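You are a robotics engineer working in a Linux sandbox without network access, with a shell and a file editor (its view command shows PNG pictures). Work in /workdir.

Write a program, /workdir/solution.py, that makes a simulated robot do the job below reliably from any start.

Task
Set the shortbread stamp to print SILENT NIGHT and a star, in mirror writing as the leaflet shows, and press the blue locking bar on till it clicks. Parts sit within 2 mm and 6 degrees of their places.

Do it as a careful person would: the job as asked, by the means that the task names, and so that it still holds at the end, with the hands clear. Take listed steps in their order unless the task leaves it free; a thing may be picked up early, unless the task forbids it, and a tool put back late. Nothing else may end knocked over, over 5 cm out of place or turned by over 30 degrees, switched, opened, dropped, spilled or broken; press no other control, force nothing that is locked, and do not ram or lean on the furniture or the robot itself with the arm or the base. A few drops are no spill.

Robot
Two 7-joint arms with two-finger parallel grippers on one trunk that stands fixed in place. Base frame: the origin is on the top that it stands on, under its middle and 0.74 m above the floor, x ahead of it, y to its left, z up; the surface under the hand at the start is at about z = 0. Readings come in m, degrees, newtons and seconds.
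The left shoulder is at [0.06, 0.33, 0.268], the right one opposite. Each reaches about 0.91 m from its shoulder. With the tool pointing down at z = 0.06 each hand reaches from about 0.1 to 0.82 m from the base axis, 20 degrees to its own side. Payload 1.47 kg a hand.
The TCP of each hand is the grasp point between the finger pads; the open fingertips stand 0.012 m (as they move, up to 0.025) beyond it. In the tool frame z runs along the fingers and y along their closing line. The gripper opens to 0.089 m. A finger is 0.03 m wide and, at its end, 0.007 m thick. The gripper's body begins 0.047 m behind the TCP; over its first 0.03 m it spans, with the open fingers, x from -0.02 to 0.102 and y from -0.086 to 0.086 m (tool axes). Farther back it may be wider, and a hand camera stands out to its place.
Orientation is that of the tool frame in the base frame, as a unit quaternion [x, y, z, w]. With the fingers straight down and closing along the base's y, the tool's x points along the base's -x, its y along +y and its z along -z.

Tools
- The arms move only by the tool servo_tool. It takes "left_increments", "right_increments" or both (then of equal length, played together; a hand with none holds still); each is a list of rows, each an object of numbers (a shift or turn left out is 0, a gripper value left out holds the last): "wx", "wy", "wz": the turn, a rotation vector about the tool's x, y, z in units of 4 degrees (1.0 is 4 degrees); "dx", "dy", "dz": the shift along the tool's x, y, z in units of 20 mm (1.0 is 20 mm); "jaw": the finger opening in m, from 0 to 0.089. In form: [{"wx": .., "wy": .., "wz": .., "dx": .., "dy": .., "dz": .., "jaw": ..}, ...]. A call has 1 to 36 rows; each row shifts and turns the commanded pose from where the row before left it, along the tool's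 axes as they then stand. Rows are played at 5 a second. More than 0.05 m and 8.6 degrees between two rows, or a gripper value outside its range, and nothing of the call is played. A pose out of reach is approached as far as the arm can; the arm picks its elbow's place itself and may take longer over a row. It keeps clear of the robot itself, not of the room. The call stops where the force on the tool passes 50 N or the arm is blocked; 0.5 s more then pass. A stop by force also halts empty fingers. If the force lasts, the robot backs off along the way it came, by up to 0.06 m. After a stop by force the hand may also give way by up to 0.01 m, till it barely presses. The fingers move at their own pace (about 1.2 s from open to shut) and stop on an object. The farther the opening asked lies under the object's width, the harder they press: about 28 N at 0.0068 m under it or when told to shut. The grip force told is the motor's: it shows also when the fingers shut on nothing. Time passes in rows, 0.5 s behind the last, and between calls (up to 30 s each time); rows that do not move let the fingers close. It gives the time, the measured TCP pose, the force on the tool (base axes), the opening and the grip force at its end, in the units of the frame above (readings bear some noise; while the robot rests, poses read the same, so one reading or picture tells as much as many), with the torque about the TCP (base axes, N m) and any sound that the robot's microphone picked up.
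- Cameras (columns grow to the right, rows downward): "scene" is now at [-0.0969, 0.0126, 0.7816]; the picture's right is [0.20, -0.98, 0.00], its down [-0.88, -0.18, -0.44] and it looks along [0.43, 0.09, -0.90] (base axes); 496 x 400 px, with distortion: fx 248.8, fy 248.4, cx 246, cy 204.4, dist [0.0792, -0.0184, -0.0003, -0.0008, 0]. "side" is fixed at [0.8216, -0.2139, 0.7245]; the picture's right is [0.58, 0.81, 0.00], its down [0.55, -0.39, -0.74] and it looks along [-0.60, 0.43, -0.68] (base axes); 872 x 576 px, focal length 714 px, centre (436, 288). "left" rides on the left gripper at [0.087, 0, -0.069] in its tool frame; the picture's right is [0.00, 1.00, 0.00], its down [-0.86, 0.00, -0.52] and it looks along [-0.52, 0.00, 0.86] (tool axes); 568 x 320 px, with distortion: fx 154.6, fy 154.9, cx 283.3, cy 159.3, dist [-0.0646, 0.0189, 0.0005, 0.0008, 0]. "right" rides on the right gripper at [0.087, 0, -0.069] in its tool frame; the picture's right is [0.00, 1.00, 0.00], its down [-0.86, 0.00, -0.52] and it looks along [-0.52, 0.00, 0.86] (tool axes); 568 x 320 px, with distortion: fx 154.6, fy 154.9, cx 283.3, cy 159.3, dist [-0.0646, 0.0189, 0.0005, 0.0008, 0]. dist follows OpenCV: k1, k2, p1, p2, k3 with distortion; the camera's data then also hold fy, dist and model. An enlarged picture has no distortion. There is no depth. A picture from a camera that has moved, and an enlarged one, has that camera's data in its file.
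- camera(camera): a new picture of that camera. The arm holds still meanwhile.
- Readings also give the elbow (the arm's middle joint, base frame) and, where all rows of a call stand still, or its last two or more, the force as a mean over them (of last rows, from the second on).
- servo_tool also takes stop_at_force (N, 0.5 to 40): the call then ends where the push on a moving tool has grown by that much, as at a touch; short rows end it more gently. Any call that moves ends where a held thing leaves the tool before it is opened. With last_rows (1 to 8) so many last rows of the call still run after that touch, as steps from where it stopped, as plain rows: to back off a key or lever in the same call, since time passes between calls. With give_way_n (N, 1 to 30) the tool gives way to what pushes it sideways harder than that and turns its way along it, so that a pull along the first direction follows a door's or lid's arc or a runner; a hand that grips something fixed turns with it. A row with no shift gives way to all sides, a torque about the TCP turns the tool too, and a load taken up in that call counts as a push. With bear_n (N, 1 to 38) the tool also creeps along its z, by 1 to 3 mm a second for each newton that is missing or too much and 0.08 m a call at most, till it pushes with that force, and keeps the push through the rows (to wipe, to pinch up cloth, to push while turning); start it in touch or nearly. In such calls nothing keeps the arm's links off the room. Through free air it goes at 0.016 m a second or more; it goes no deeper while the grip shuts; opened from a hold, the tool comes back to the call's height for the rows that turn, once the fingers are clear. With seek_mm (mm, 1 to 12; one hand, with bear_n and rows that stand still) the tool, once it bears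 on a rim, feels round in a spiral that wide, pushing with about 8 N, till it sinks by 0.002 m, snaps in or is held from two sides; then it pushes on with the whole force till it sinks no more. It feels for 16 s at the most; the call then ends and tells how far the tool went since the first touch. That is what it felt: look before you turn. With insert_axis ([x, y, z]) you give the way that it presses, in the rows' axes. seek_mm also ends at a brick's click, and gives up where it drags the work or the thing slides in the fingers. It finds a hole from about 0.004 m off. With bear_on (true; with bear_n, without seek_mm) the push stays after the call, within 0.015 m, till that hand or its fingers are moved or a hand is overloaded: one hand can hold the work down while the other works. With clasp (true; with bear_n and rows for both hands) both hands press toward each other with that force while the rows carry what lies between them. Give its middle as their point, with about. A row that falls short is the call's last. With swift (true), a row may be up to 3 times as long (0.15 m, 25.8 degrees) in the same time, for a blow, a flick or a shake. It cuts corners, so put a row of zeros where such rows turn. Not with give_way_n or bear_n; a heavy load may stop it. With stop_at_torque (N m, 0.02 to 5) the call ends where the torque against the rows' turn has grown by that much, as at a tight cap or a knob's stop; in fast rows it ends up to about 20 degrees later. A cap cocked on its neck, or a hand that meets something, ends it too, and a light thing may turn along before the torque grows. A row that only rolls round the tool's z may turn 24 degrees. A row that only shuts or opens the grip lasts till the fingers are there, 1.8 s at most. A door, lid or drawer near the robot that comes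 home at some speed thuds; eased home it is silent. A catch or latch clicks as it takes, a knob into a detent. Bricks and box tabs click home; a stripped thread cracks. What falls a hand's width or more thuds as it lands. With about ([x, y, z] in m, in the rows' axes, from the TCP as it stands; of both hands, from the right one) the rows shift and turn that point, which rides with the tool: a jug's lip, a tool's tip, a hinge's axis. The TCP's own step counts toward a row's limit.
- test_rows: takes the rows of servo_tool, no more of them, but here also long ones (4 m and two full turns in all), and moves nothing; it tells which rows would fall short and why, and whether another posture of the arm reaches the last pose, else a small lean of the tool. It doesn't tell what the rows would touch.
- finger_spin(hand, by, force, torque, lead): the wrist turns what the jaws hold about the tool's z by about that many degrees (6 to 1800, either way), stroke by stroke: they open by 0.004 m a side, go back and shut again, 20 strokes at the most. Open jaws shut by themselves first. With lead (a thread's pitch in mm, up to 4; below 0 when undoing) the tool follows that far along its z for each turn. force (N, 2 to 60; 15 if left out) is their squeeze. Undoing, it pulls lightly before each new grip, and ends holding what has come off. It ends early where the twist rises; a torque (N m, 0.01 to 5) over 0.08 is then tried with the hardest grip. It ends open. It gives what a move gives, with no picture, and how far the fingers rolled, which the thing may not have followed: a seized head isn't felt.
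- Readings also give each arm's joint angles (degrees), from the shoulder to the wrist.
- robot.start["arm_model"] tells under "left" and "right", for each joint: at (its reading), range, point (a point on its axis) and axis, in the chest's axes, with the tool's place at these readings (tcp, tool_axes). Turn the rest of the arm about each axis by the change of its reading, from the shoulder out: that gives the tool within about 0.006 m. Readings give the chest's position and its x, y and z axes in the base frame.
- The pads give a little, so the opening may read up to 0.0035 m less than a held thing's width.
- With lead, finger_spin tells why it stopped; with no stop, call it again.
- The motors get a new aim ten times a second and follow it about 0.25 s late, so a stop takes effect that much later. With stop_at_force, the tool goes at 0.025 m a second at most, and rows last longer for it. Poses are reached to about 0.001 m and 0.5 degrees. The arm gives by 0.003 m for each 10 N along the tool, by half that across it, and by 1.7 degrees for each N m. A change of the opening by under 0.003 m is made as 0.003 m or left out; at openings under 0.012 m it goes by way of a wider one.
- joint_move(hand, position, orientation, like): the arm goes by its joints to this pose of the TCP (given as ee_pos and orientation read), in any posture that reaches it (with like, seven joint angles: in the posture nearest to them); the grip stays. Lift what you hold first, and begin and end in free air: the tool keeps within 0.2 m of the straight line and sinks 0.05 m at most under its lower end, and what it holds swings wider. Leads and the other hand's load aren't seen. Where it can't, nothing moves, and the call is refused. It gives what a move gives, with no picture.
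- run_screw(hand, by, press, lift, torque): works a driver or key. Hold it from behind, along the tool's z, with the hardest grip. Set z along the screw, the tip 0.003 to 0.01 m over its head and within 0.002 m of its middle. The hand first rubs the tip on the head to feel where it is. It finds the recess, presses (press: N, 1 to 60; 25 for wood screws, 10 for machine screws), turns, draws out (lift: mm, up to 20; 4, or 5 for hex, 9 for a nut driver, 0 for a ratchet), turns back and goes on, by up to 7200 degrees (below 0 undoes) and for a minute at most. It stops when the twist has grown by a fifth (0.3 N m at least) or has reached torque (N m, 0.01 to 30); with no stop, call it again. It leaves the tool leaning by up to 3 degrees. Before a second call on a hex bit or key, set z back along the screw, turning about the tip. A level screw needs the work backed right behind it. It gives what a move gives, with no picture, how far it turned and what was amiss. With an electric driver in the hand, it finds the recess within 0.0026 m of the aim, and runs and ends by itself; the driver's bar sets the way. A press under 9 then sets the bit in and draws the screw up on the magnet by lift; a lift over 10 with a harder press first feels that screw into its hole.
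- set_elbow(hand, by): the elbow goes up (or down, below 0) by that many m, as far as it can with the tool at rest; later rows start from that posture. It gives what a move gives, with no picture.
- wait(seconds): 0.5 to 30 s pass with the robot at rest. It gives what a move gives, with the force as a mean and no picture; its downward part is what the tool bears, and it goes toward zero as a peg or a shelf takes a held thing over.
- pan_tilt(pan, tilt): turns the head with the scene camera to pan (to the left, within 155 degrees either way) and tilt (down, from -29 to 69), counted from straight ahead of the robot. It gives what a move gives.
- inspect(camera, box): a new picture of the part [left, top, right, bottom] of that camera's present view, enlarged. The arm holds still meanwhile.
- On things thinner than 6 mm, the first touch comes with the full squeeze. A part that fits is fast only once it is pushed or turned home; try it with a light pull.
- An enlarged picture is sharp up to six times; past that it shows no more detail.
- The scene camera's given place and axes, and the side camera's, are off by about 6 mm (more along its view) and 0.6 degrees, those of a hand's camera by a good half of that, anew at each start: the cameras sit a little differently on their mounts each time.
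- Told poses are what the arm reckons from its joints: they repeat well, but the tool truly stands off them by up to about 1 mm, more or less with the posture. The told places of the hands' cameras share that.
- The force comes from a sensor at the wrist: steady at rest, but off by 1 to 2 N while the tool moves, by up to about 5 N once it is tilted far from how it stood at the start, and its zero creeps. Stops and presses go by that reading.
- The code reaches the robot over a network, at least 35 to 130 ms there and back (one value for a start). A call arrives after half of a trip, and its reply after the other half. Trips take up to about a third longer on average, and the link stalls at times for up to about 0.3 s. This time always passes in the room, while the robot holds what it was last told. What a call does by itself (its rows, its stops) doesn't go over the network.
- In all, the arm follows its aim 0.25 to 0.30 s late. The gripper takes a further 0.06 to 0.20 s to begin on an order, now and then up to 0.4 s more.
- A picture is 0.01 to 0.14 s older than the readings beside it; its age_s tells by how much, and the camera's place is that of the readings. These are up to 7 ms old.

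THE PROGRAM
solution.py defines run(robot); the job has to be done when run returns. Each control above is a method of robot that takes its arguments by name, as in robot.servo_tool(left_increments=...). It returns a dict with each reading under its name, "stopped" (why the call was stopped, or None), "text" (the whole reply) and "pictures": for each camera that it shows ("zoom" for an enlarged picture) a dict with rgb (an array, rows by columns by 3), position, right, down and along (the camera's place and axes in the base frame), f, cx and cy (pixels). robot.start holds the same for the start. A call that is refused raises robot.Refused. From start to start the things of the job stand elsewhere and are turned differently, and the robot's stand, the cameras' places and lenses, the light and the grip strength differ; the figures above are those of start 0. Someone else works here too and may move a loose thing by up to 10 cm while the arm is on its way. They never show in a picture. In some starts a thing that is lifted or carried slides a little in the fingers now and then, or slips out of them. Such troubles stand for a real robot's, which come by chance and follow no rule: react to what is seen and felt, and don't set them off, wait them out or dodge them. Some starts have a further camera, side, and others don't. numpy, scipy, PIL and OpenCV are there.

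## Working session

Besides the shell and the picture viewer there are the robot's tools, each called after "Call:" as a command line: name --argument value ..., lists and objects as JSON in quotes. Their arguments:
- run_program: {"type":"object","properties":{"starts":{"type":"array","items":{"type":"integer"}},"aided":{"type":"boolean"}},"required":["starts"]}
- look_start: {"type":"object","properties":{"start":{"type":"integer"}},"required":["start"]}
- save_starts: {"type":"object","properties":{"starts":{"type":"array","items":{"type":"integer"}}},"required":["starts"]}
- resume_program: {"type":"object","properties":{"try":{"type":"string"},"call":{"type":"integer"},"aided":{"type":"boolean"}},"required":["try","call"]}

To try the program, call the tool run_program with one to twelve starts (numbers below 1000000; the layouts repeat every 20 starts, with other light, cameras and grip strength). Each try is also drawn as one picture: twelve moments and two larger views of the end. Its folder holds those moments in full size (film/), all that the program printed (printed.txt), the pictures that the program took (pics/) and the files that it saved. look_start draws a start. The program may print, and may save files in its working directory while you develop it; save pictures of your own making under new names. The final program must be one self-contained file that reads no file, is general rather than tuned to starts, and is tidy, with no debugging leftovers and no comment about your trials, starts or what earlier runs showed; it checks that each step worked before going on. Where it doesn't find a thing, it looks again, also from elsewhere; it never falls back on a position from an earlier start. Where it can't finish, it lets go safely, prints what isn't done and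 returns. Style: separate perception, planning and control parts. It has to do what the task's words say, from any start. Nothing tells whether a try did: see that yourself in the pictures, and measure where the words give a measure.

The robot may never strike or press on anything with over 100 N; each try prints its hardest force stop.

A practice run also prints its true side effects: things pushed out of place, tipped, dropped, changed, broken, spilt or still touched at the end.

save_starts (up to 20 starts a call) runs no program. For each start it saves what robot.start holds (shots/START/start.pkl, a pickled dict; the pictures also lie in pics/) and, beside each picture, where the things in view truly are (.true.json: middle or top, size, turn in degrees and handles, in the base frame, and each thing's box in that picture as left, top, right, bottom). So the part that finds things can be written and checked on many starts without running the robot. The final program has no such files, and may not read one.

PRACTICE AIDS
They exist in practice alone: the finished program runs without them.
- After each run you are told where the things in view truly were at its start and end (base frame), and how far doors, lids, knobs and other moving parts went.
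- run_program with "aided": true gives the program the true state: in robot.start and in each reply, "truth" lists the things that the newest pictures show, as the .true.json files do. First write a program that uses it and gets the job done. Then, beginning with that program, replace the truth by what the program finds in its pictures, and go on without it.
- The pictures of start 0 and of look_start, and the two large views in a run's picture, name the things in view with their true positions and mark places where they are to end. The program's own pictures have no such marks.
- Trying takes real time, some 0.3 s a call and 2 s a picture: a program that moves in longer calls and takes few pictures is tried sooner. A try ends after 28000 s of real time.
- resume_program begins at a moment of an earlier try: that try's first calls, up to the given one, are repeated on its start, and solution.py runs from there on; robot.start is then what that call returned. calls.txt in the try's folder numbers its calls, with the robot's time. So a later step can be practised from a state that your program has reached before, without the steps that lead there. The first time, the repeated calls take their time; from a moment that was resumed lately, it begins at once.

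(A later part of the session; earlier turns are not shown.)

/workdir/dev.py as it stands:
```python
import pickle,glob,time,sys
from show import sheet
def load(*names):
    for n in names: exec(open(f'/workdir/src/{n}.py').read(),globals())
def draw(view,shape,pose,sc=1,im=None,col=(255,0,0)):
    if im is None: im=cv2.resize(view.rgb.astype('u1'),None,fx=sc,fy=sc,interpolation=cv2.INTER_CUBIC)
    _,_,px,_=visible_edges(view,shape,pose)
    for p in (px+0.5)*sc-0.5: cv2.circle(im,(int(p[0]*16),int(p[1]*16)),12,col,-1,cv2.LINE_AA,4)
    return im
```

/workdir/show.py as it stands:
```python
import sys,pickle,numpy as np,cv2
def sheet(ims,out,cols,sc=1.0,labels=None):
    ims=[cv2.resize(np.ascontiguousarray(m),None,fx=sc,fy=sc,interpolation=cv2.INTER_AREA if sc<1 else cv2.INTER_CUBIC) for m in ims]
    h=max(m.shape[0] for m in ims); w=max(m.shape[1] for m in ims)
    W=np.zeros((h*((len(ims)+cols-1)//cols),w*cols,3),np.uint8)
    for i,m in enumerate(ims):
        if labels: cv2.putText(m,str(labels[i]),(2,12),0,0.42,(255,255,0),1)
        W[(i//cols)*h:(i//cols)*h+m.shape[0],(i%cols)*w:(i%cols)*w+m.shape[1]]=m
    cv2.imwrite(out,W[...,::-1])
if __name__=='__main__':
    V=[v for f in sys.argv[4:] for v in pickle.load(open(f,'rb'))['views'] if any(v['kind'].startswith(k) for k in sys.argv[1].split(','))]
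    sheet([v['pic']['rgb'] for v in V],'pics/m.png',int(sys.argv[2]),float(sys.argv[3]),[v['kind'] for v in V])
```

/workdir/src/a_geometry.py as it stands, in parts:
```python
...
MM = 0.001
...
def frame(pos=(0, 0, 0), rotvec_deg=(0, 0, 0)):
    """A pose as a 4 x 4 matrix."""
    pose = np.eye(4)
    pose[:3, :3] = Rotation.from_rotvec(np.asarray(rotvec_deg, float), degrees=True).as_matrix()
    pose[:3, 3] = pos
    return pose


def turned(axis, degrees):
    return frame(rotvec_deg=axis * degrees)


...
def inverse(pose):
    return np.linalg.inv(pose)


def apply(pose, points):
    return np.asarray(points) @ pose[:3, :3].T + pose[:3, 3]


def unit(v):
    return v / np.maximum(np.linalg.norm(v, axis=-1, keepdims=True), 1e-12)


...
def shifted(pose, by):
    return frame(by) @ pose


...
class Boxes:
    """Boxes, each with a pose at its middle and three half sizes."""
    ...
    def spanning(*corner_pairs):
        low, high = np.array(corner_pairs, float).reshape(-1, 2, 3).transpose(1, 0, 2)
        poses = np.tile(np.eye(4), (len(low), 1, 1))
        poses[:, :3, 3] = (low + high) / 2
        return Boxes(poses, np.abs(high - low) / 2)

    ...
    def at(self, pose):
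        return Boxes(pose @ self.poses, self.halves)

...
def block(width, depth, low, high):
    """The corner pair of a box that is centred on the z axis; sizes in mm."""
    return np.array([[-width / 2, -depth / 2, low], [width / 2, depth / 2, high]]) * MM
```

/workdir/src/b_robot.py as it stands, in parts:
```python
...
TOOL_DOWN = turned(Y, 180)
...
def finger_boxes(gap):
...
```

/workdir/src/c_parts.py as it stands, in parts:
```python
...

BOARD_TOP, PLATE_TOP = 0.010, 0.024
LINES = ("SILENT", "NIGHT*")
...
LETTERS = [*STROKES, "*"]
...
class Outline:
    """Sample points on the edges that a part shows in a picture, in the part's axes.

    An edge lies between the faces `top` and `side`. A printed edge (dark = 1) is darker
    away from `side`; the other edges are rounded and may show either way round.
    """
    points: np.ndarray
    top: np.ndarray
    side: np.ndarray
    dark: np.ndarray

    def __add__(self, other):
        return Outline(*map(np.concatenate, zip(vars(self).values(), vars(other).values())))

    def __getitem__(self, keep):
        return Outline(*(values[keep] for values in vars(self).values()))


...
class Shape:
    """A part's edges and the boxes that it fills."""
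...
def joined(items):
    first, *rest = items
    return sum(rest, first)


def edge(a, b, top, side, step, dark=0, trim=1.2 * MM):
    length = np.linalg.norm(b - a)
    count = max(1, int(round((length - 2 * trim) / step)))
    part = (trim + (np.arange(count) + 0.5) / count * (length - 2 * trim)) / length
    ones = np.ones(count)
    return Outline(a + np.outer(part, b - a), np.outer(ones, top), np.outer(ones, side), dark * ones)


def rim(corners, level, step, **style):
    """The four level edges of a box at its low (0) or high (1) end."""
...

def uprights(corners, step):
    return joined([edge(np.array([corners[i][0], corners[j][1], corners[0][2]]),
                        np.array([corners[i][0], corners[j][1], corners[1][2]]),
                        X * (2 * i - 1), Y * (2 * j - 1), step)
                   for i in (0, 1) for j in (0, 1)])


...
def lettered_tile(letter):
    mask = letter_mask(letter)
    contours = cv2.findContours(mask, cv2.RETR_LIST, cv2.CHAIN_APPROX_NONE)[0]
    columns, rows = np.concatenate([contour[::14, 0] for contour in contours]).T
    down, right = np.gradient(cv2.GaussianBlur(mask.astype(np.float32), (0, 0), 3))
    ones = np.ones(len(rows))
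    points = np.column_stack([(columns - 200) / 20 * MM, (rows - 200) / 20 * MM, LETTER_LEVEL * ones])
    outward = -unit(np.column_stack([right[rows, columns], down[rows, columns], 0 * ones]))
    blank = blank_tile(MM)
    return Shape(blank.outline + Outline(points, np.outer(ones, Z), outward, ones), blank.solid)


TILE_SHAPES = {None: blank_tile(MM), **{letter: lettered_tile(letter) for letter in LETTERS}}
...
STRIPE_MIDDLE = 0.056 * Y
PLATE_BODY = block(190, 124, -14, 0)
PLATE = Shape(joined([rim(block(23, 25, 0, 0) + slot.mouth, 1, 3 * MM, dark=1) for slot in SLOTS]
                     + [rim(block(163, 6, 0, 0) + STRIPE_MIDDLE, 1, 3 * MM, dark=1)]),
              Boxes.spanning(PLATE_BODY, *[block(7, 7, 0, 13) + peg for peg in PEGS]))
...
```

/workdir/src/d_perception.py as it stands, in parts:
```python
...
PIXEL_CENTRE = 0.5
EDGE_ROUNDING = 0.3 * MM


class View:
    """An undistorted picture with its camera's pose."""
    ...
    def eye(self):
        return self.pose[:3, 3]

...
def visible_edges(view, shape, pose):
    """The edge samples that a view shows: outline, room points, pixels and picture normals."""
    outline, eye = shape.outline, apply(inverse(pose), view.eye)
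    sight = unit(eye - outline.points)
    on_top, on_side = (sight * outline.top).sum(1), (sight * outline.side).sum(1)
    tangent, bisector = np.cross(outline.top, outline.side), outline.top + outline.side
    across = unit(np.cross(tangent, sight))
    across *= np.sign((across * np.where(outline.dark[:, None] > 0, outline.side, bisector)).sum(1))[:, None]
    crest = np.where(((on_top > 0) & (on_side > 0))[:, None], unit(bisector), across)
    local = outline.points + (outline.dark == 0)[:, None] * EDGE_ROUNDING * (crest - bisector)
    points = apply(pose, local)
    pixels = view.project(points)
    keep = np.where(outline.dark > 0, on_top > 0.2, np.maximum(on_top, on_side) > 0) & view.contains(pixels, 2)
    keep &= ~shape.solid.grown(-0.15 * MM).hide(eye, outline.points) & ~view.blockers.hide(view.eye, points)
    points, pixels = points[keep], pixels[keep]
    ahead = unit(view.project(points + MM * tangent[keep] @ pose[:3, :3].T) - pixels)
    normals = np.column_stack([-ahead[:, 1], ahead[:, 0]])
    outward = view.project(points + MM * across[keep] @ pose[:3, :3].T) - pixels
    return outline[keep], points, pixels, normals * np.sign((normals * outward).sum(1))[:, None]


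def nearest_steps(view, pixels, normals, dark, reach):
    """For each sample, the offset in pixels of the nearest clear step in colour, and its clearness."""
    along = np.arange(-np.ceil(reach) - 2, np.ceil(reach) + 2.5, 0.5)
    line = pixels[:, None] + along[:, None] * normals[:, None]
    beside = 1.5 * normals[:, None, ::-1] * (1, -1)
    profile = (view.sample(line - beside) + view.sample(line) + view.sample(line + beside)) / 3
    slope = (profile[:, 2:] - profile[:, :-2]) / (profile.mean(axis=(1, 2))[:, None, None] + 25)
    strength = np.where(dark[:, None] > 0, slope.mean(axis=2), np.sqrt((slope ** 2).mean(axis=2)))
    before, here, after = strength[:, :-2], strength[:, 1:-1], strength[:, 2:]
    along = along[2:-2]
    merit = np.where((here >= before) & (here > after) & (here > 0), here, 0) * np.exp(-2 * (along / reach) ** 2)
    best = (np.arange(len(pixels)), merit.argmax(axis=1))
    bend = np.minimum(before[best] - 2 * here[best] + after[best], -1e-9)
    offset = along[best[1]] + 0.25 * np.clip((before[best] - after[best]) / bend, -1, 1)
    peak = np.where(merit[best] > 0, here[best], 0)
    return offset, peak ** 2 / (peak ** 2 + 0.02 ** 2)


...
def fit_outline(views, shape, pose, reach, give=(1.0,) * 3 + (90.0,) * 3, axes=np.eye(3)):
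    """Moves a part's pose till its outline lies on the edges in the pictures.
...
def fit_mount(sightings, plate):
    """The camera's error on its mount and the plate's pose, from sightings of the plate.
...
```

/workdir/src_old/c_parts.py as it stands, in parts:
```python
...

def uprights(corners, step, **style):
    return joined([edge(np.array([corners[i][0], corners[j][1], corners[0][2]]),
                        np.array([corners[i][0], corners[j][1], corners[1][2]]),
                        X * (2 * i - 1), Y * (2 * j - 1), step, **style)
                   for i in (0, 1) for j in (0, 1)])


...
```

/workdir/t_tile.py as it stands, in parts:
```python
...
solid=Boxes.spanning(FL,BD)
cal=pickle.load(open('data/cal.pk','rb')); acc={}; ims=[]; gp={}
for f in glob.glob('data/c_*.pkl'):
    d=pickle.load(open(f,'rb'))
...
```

View /workdir/pics/m.png

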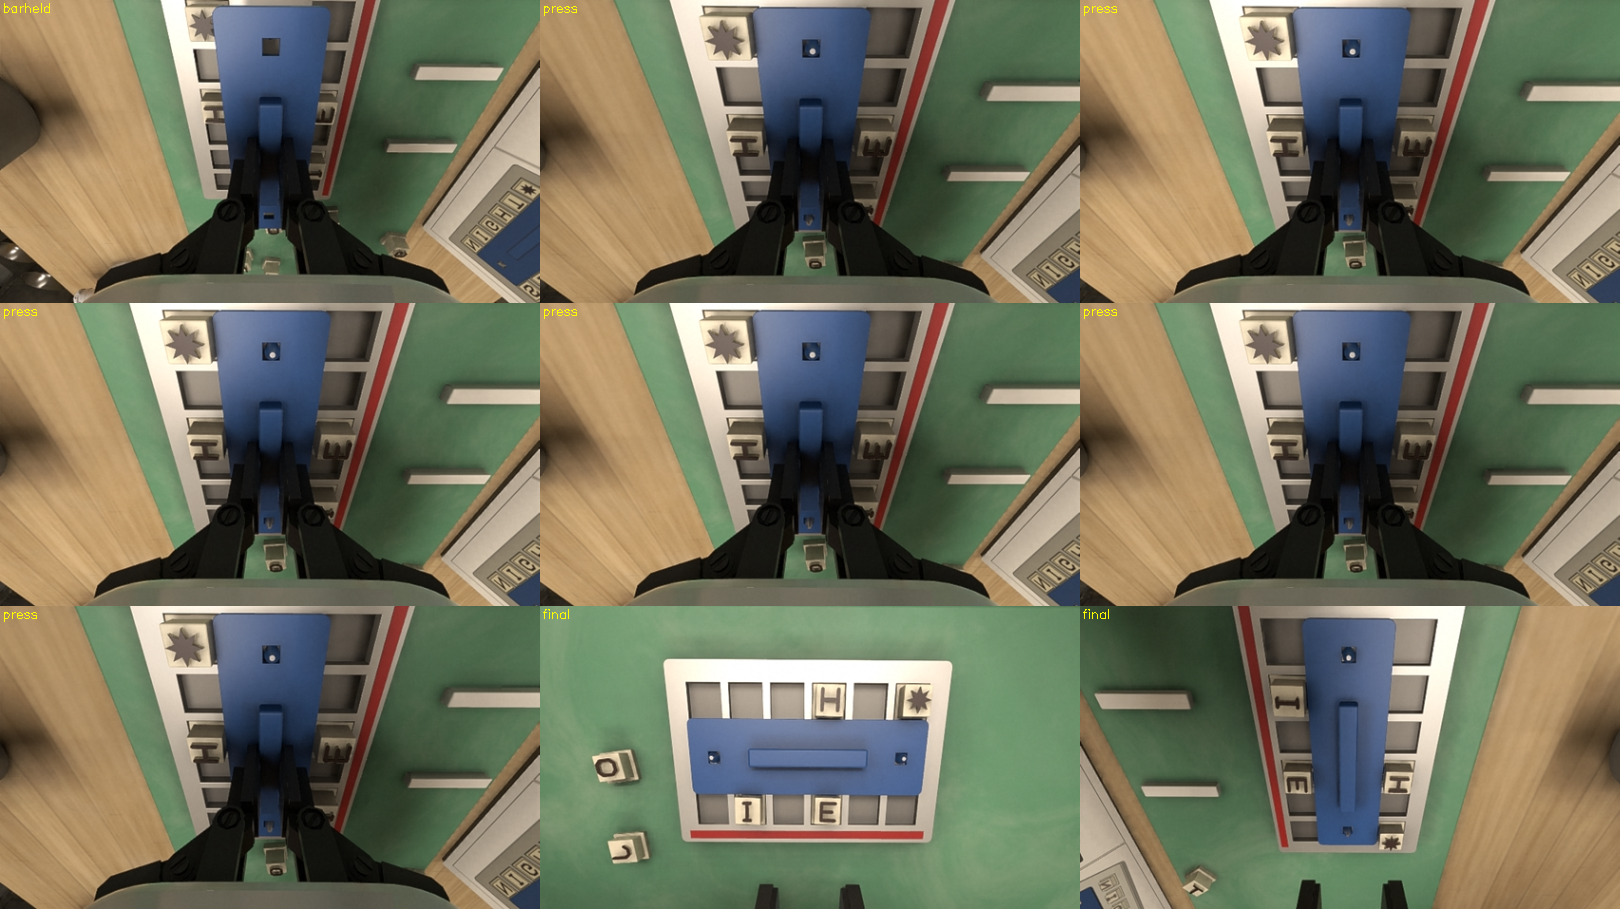

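```bash
cd /workdir && grep -E 'press|bear |seek err' runs/007_start12/log.txt | sed -e 's/.*gap//' | cut -c1-420 | sed -n '1p;5,20p'; ls runs/007_start12; grep -il click -r runs/007_start12 --include=*.txt --include=*.json; python3 - <<'E'
import cv2
a=cv2.imread('/workdir/start0/pics/000_scene.png'); print(a.shape)
E
ls pics
```

```text
 18.9 16.0 stopped in row 3 (right hand): it sank and bears again, or is held from two sides; the commanded pose is now the measured one ['the right tool went since the first touch: [-0.0004, 0.0002, -0.0053]']
 11.9 27.7 stopped in row 15 (right hand): the force on the tool changed by as much as was asked; the commanded pose now lies on the row's line, as far along as the tool got []
 11.9 28.2 stopped in row 3 (right hand): the force on the tool changed by as much as was asked; the commanded pose now lies on the row's line, as far along as the tool got []
 11.9 27.8 stopped in row 4 (right hand): the force on the tool changed by as much as was asked; the commanded pose now lies on the row's line, as far along as the tool got []
 11.9 27.7 stopped in row 5 (right hand): the force on the tool changed by as much as was asked; the commanded pose now lies on the row's line, as far along as the tool got []
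 11.9 28.2 stopped in row 5 (right hand): the force on the tool changed by as much as was asked; the commanded pose now lies on the row's line, as far along as the tool got []
 11.9 28.3 stopped in row 5 (right hand): the force on the tool changed by as much as was asked; the commanded pose now lies on the row's line, as far along as the tool got []
 11.9 27.7 None []
 11.9 28.0 None []
 11.9 28.0 None []
calls.txt
film
film.png
log.txt
pics
printed.txt
solution.py
views.pkl
(400, 496, 3)
m.png
m1.png
m2.png
sides.png
```

```bash
cd /workdir && ls runs; for r in runs/00[1-3]*; do echo $r; ls $r/pics | grep png | tr '\n' ' '; echo; done; python3 - <<'E'
import glob,cv2,numpy as np,sys
sys.path.insert(0,'/workdir')
from show import sheet
fs=sorted(glob.glob('/workdir/runs/001*/pics/*zoom*.png'))[:12]
sheet([cv2.imread(f)[...,::-1].copy() for f in fs],'/workdir/pics/m.png',4,0.6,[f[-14:] for f in fs])
E
```

```text
002_start8
003_start8
004_start8
005_start10
005_start12
005_start8
006_start8
006_start9
007_start12
007_start18
runs/002_start8
000_left.png 000_right.png 000_scene.png 000_side.png 003_scene.png 004_zoom.png 006_right.png 007_zoom.png 009_right.png 010_zoom.png 013_right.png 014_zoom.png 016_right.png 017_zoom.png 
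runs/003_start8
000_left.png 000_right.png 000_scene.png 000_side.png 005_zoom.png 006_zoom.png 007_zoom.png 008_zoom.png 009_zoom.png 010_zoom.png 012_right.png 016_right.png 017_zoom.png 019_right.png 020_zoom.png 023_right.png 024_zoom.png 026_right.png 027_zoom.png Traceback (most recent call last):
  File "<stdin>", line 5, in <module>
  File "/workdir/show.py", line 4, in sheet
    h=max(m.shape[0] for m in ims); w=max(m.shape[1] for m in ims)
ValueError: max() iterable argument is empty
```

View /workdir/pics/m.png

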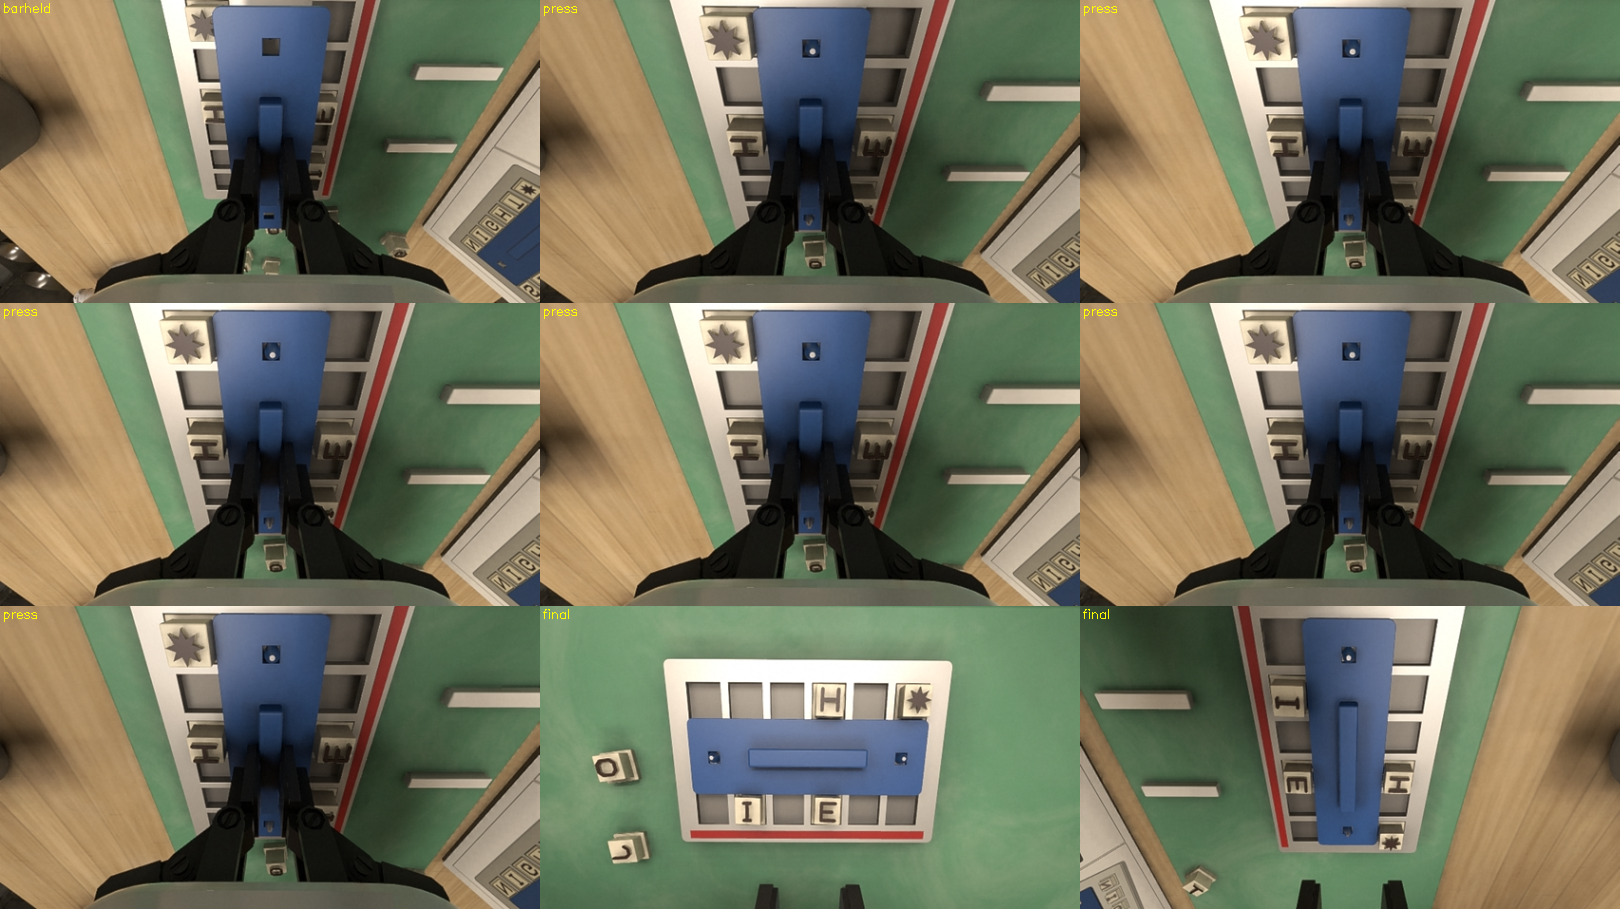

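```bash
cd /workdir && python3 - <<'E'
import glob,cv2,numpy as np,sys
sys.path.insert(0,'/workdir')
from show import sheet
fs=sorted(glob.glob('/workdir/runs/003_start8/pics/*zoom*.png'))[:6]
sheet([cv2.imread(f)[...,::-1].copy() for f in fs],'/workdir/pics/m.png',3,0.9,[f[-14:] for f in fs])
E
```

```text
(no output)
```

View /workdir/pics/m.png

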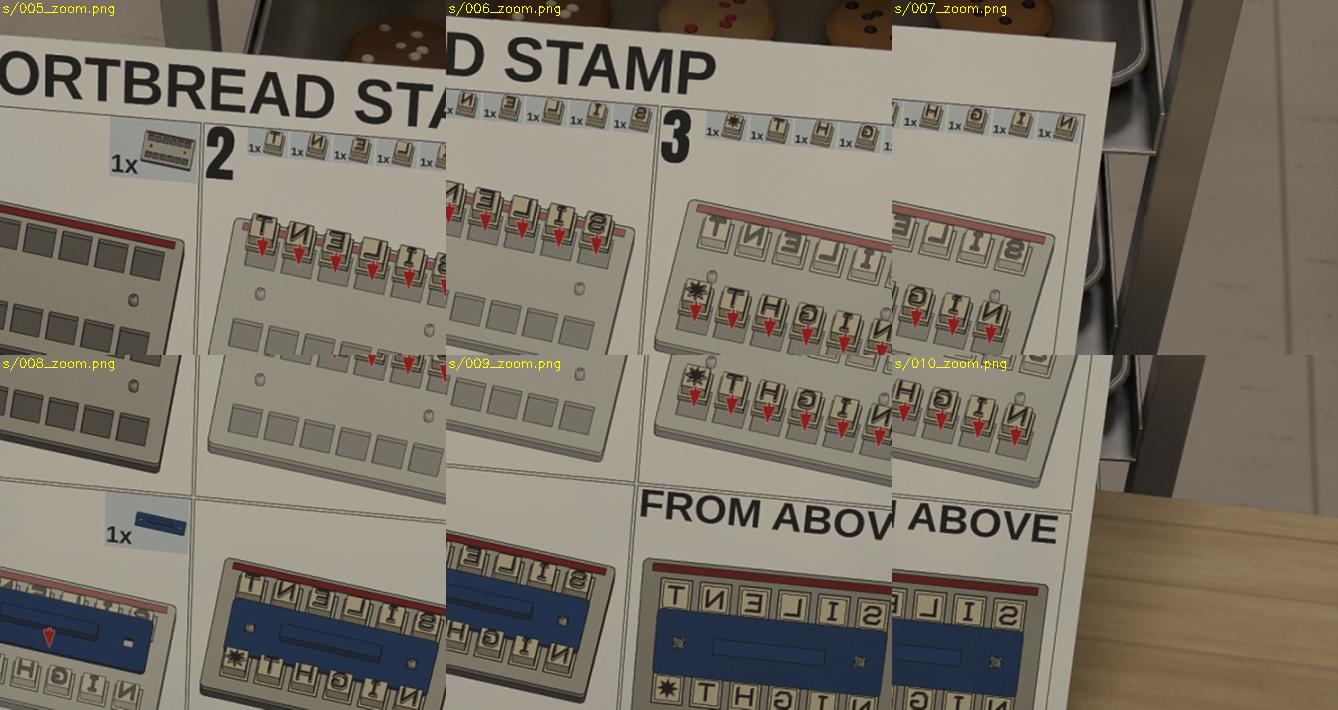

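```bash
cd /workdir && cat > solution.py <<'E'
import numpy as np
def run(robot):
    def show(tag,r):
        extra=[l for l in r['text'].split('\n') if not l.startswith(('left_','right_','time_s','chest','head'))]
        print(tag,r['right_ee_pos'],r['right_ft_force'],r.get('right_moment'),[e[:110] for e in extra])
    r=robot.servo_tool(right_increments=[{'dz':0.05}]*22,stop_at_force=2); show('touch',r); print([k for k in r if not k.startswith(('left','right'))])
    for F in (6,12,20,28,36):
        r=robot.servo_tool(right_increments=[{}]*15,bear_n=F); show(F,r)
    r=robot.wait(seconds=1); show('w',r)
    r=robot.servo_tool(right_increments=[{'dz':-0.05}]*8,stop_at_force=6); show('pull',r)
    r=robot.servo_tool(right_increments=[{}]*3); show('rest',r)
E
```

```text
(no output)
```

Call:
resume_program --try "007_start12" --call 122

```text
start 12: the program ran to its end; ended at 183 s after 9 calls; force stops 0; side effects: stamp bar is still touched; picture: runs/008_start12/film.png
truly, at the start (base frame, m): stamp plate middle [0.254, 0.008, 0.024], turned -90.0 degrees; letter s tile middle [0.411, -0.248, 0.021], turned 118.0 degrees; letter i tile middle [0.261, 0.141, 0.021], turned 168.0 degrees; letter l tile middle [0.161, 0.239, 0.021], turned 64.0 degrees; letter e tile middle [0.352, 0.116, 0.021], turned 7.0 degrees; letter n tile middle [0.223, -0.223, 0.021], turned -169.0 degrees; letter t tile middle [0.407, 0.151, 0.021], turned 125.0 degrees; letter n tile middle [0.161, -0.285, 0.021], turned 107.0 degrees; letter i tile middle [0.302, 0.257, 0.021], turned 101.0 degrees; letter g tile middle [0.415, -0.183, 0.021], turned -103.0 degrees; letter h tile middle [0.257, 0.184, 0.021], turned -121.0 degrees; letter t tile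 middle [0.298, 0.329, 0.021], turned -2.0 degrees; star tile middle [0.254, -0.177, 0.021], turned 104.0 degrees; locking bar middle [0.389, 0.008, 0.025], turned -90.0 degrees; letter j tile middle [0.323, -0.132, 0.021], turned -175.0 degrees; letter o tile middle [0.261, -0.132, 0.021], turned -172.0 degrees
truly, at the end (base frame, m): stamp plate middle [0.254, 0.008, 0.024], turned -90.0 degrees; letter s tile middle [0.412, -0.248, 0.021], turned 118.0 degrees; letter i tile middle [0.29, -0.034, 0.031], turned -92.0 degrees; letter l tile middle [0.161, 0.239, 0.021], turned 64.0 degrees; letter e tile middle [0.29, 0.022, 0.031], turned -91.0 degrees; letter n tile middle [0.224, -0.223, 0.021], turned -169.0 degrees; letter t tile middle [0.407, 0.151, 0.021], turned 125.0 degrees; letter n tile middle [0.161, -0.285, 0.021], turned 107.0 degrees; letter i tile middle [0.302, 0.257, 0.021], turned 101.0 degrees; letter g tile middle [0.415, -0.183, 0.021], turned -103.0 degrees; letter h tile middle [0.218, 0.022, 0.031], turned -91.0 degrees; letter t tile middle [0.298, 0.329, 0.021], turned -2.0 degrees; star tile middle [0.218, 0.078, 0.031], turned -90.0 degrees; locking bar middle [0.254, 0.008, 0.033], turned -90.0 degrees; green work board middle [0.294, 0.008, 0.009], turned -90.0 degrees; letter o tile middle [0.261, -0.132, 0.021], turned -172.0 degrees
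touch [0.2544, 0.0077, 0.0588] [0.7, 0.4, 0.1] [0.0, 0.05, -0.05] ["right joints allow a turn about the tool's z of: [250.0, -140.0]", 'stopped in row 15 (right hand): the force on the tool changed by as much as was asked; the commanded pose now ']
['stopped', 'text', 'time_s', 'chest position', 'chest axes', 'head pan, tilt', 'stopped in row 15 (right hand)', 'pictures']
6 [0.2543, 0.0081, 0.0584] [1.5, 0.3, 3.9] [-0.04, 0.06, -0.05] ["right joints allow a turn about the tool's z of: [210.0, -140.0]"]
12 [0.2545, 0.0083, 0.0582] [-0.3, -2.9, 11.7] [-0.13, 0.05, 0.02] ["right joints allow a turn about the tool's z of: [210.0, -140.0]"]
20 [0.2546, 0.0082, 0.0571] [-1.9, -6.0, 19.3] [-0.2, 0.11, 0.02] ["right joints allow a turn about the tool's z of: [210.0, -140.0]", 'heard: snap']
28 [0.2548, 0.0084, 0.0571] [-3.9, -9.5, 27.1] [-0.24, 0.15, 0.04] ["right joints allow a turn about the tool's z of: [210.0, -140.0]"]
36 [0.2551, 0.0093, 0.0546] [-6.2, -11.6, 36.2] [-0.31, 0.3, 0.03] ["right joints allow a turn about the tool's z of: [250.0, -140.0]"]
w [0.2551, 0.0094, 0.0546] [-6.1, -11.4, 35.8] [-0.29, 0.29, 0.03] []
pull [0.2547, 0.0089, 0.0549] [2.5, 1.2, -0.7] [-0.02, 0.09, 0.02] ["right joints allow a turn about the tool's z of: [210.0, -140.0]", 'stopped in row 2 (right hand): the force on the tool changed by as much as was asked; the commanded pose now l']
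rest [0.2546, 0.0089, 0.0549] [3.1, 2.6, -0.9] [-0.06, 0.13, 0.02] ["right joints allow a turn about the tool's z of: [210.0, -140.0]"]
```

```bash
cd /workdir && cat > t_held.py <<'E'
import dev; dev.load('a_geometry','b_robot','c_parts','d_perception'); from dev import *
np.set_printoptions(precision=2,suppress=True,linewidth=160)
ims=[]
for f in ('runs/007_start12','runs/007_start18'):
    d=pickle.load(open(f+'/views.pkl','rb'))
    for v in d['views']:
        if v['kind'].startswith('held') and (v['kind'].endswith('28') or v['kind'].endswith('seated')) and v['gap']>0.018:
            k=v['kind'][5]; V=View(v['pic'],v['mount']); V.blockers=finger_boxes(v['gap']).at(v['pose'])
            best=max((fit_outline([V],TILE_SHAPES[k],v['pose']@inverse(hand_pose),2*MM) for hand_pose in [frame((0,0,0.033))@turned(Z,fl)@TOOL_DOWN for fl in (0,180)]),key=lambda r:r.support)
            r=fit_outline([V],TILE_SHAPES[k],best.pose,1*MM)
            ims.append(draw(V,TILE_SHAPES[k],r.pose,2)[40:600,300:840])
sheet(ims[:2]+ims[4:6]+ims[8:10],'pics/m.png',3,1)
E
python3 t_held.py
```

```text
(no output)
```

View /workdir/pics/m.png

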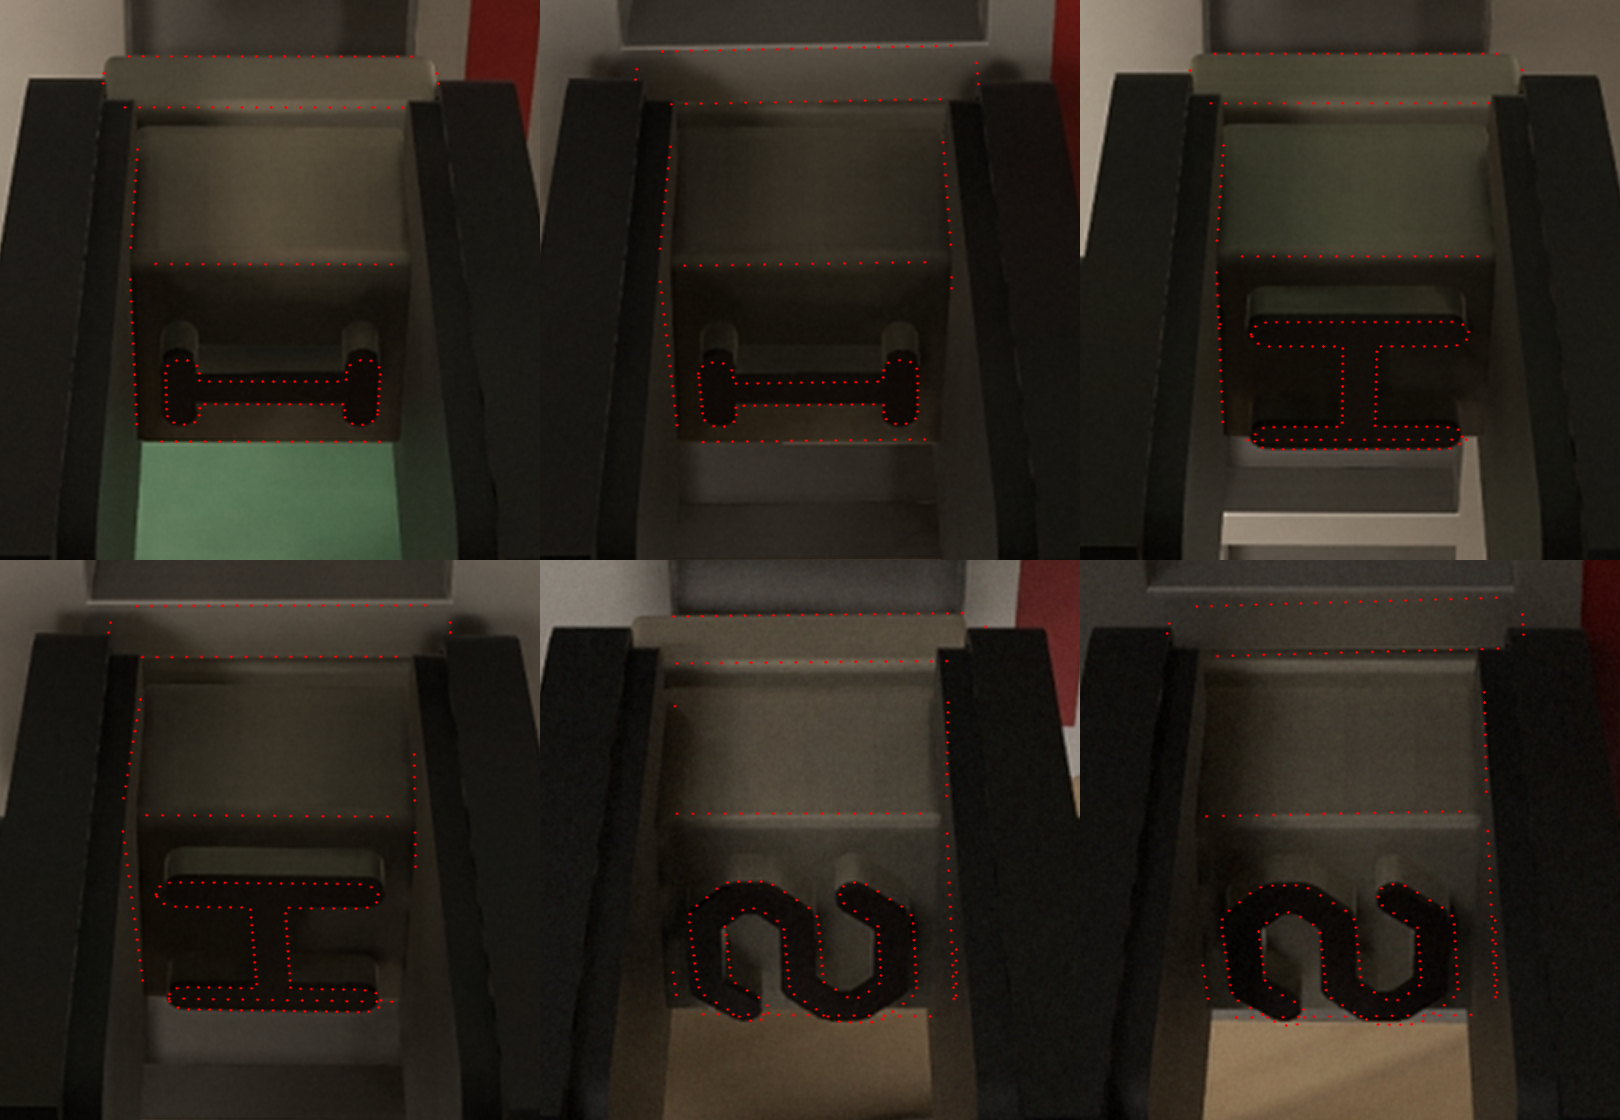

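```bash
cd /workdir && python3 - <<'E'
s=open('src/c_parts.py').read()
s=s.replace("BOARD_TOP, PLATE_TOP = 0.010, 0.024","BOARD_TOP, PLATE_TOP = 0.010, 0.025")
s=s.replace('''    An edge lies between the faces `top` and `side`. A printed edge (dark = 1) is darker
    away from `side`; the other edges are rounded and may show either way round.
''','''    An edge lies between the faces `top` and `side`. A dark edge is darker away from `side`,
    and its colour runs down the side by `relief`; the others are rounded by `relief`.
''').replace("    dark: np.ndarray\n","    dark: np.ndarray\n    relief: np.ndarray\n")
s=s.replace("def edge(a, b, top, side, step, dark=0, trim=1.2 * MM):","def edge(a, b, top, side, step, dark=False, relief=0.0, trim=1.2 * MM):")
s=s.replace("np.outer(ones, side), dark * ones)","np.outer(ones, side),\n                   np.full(count, dark), relief * ones)")
s=s.replace("def uprights(corners, step):","def uprights(corners, step, **style):").replace("Y * (2 * j - 1), step)","Y * (2 * j - 1), step, **style)")
s=s.replace("dark=1","dark=True").replace("np.outer(ones, Z), outward, ones)","np.outer(ones, Z), outward, ones > 0, ones*0)").replace("block(190, 124, -14, 0)","block(190, 124, -15, 0)")
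open('src/c_parts.py','w').write(s)
s=open('src/d_perception.py').read()
old=s[s.index("    across *= np.sign("):s.index("    points = apply(pose, local)")]
new='''    across *= np.sign((across * np.where(outline.dark[:, None], outline.side, bisector)).sum(1))[:, None]
    crest = np.where(((on_top > 0) & (on_side > 0))[:, None], unit(bisector), across)
    shift = np.where(outline.dark[:, None], -outline.top * (on_side > 0)[:, None], crest - bisector)
    local = outline.points + outline.relief[:, None] * shift
'''
s=s.replace(old,new).replace("EDGE_ROUNDING = 0.3 * MM\n","").replace("np.where(outline.dark > 0, on_top > 0.2","np.where(outline.dark, on_top > 0.2").replace("np.where(dark[:, None] > 0,","np.where(dark[:, None],")
open('src/d_perception.py','w').write(s)
E
cat > t_dims.py <<'E'
import dev; dev.load('a_geometry','b_robot','c_parts','d_perception'); from dev import *
import dataclasses
np.set_printoptions(precision=2,suppress=True,linewidth=160)
def calibrate(d,arm):
    t=[t for t in d['truth'] if t['name']=='stamp plate'][0]; P0=frame([*t['centre'][:2],PLATE_TOP])@turned(Z,t['yaw']); S=[]
    for v in d['views']:
        if v['arm']!=arm or v['kind']!='plate': continue
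        V=View(v['pic']); r=max((fit_outline([V],PLATE,shifted(P0,np.array(s)*MM),8*MM) for s in [(0,0,0),(3,3,0),(-3,3,0),(3,-3,0),(-3,-3,0)]),key=lambda r:r.support)
        S.append((V.told,inverse(V.pose)@fit_outline([V],PLATE,r.pose,2*MM).pose))
    return fit_mount(S,P0)
GL={k:TILE_SHAPES[k].outline[TILE_SHAPES[k].outline.dark] for k in LETTERS}
def tile_model(p,k):
    fw,fd,fh,bw,bd,bh,gz,rr,cap=p
    FL,BD=block(fw,fd,0,fh),block(bw,bd,fh,bh)
    g=GL[k]; g=Outline(g.points*[1,1,0]+Z*gz*MM,g.top,g.side,g.dark,g.relief*0+cap*MM)
    s=2.3*MM; r=dict(relief=rr*MM)
    return Shape(joined([g,rim(FL,0,s,**r),rim(FL,1,s,**r),uprights(FL,s,**r),rim(BD,1,s,**r),uprights(BD,s,**r),rim(block(bw,bd,fh,fh),1,s)]),Boxes.spanning(FL,BD))
def bar_model(p,k):
    L,W,T,hl,hw,H,hx,hs,rr=p; r=dict(relief=rr*MM)
    A,B=block(L,W,0,T),block(hl,hw,T,H); s=4.3*MM
    return Shape(joined([rim(A,0,s,trim=4*MM,**r),rim(A,1,s,trim=4*MM,**r),rim(B,1,s,**r),uprights(B,s,**r),rim(block(hl,hw,T,T),1,s)]+[rim(block(hs,hs,T,T)+X*x*MM,1,2*MM,dark=True) for x in(-hx,hx)]),Boxes.spanning(A,B))
def tag(sh): sh.outline.top=sh.outline.top+1e-9*np.outer(np.arange(len(sh.outline.dark)),X); return sh
def ids(seen): return np.round(seen.top[:,0]%1*1e9+1e-3).astype(int)%100000 if False else np.round((seen.top[:,0]-np.round(seen.top[:,0]))*1e9).astype(int)
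def solve(model,p,groups,prior,hold=()):
    p=np.array(p,float)
    for it in range(4):
        obs=[]
        for g in groups:
            sh=tag(model(p,g['k'])); r=fit_outline(g['V'],sh,g['T'],(2 if it==0 else 1)*MM,g['give']); g['T']=r.pose; g['s']=r.support
            for V in g['V']:
                seen,_,px,n=visible_edges(V,sh,r.pose); off,cl=nearest_steps(V,px,n,seen.dark,4)
                obs.append((g,V,ids(seen),px+off[:,None]*n,n,cl))
        def res(x):
            out=[]; M={}
            for j,(g,V,ii,q,n,cl) in enumerate(obs):
                if g['k'] not in M: M[g['k']]=tag(model(x[:len(p)],g['k']))
                d=x[len(p)+3*j:][:3]; T=shifted(g['T'],[d[0]*MM,d[1]*MM,0])@turned(Z,d[2])
                seen,_,px,_=visible_edges(V,M[g['k']],T); full=np.full((1000,2),np.nan); full[ids(seen)]=px
                out.append(np.r_[np.nan_to_num(((full[ii]-q)*n).sum(1)*cl),d[:2]*prior,0])
            return out
        x=np.r_[p,np.zeros(3*len(obs))]; r0=res(x); sizes=np.cumsum([0]+[len(r) for r in r0]); r0=np.concatenate(r0); J=np.zeros((len(r0),len(x)))
        for i in range(len(p)):
            if i in hold: continue
            y=x.copy(); y[i]+=1e-3; J[:,i]=(np.concatenate(res(y))-r0)/1e-3
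        for c in range(3):
            y=x.copy(); y[len(p)+c::3]+=1e-3; dd=(np.concatenate(res(y))-r0)/1e-3
            for j in range(len(obs)): J[sizes[j]:sizes[j+1],len(p)+3*j+c]=dd[sizes[j]:sizes[j+1]]
        J[np.abs(J).max(1)>40]=0
        w=1/(1+(r0/0.8)**2); w[np.concatenate([np.arange(s-3,s) for s in sizes[1:]])]=1
        st=np.linalg.solve(J.T@(w[:,None]*J)+np.eye(len(x))*0.5,-J.T@(w*r0)); p+=st[:len(p)]
        print(p,np.median(np.abs(r0)).round(2),np.mean([g['s'] for g in groups]).round(3))
    return p
if __name__=='__main__':
  tiles={}; bars=[]; cal={}
  for f in glob.glob('data/c_*.pkl'):
    d=pickle.load(open(f,'rb')); B=[]
    for a in('left','right'): cal[f,a]=calibrate(d,a)[:2]
    for v in d['views']:
        V=View(v['pic'],cal[(f,v['arm'])][0])
        if v['kind'][:3] in('top','sid'):
            t=min([t for t in d['truth'] if 'tile' in t['name']],key=lambda t:np.linalg.norm(np.array(t['centre'][:2])-v['target'][:2]))
            k='*' if 'star' in t['name'] else t['name'][7].upper()
            if k=='E': continue
            tiles.setdefault(tuple(t['centre']),dict(k=k,V=[],T=frame([*t['centre'][:2],0.010])@turned(Z,t['yaw']),give=(1,1,1e-6,1e-3,1e-3,90)))['V'].append(V)
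        if v['kind']=='bar': B.append(V)
    t=[t for t in d['truth'] if 'bar' in t['name']][0]
    bars.append(dict(k=0,V=B,T=frame([*t['centre'][:2],0.018])@turned(Z,t['yaw']),give=(1,1,1e-6,1e-3,1e-3,90)))
  pickle.dump(cal,open('data/cal.pk','wb'))
  solve(tile_model,[22,24,6,17.6,18.6,19,22,0.5,0.6],list(tiles.values()),4)
  p=solve(bar_model,[164,51,4,80,12,14,65,8,0.6],bars,2)
E
python3 t_dims.py
```

```text
[21.91 23.88  5.77 17.63 18.59 18.93 21.94  0.47  0.58] 0.52 0.778
[21.91 23.86  5.61 17.65 18.58 18.85 21.89  0.45  0.58] 0.47 0.786
[21.91 23.86  5.51 17.65 18.57 18.77 21.85  0.4   0.59] 0.47 0.789
[21.91 23.86  5.43 17.65 18.57 18.67 21.82  0.33  0.59] 0.47 0.791
[163.8   50.72   3.33  79.3   11.2   12.65  64.99   7.86  -0.08] 0.53 0.714
[163.93  50.74   2.83  78.98  10.96  12.3   65.09   7.86  -0.48] 0.35 0.77
[163.95  50.75   2.71  78.84  10.9   12.2   65.11   7.87  -0.6 ] 0.35 0.755
[163.96  50.74   2.69  78.78  10.88  12.16  65.12   7.89  -0.63] 0.36 0.749
```

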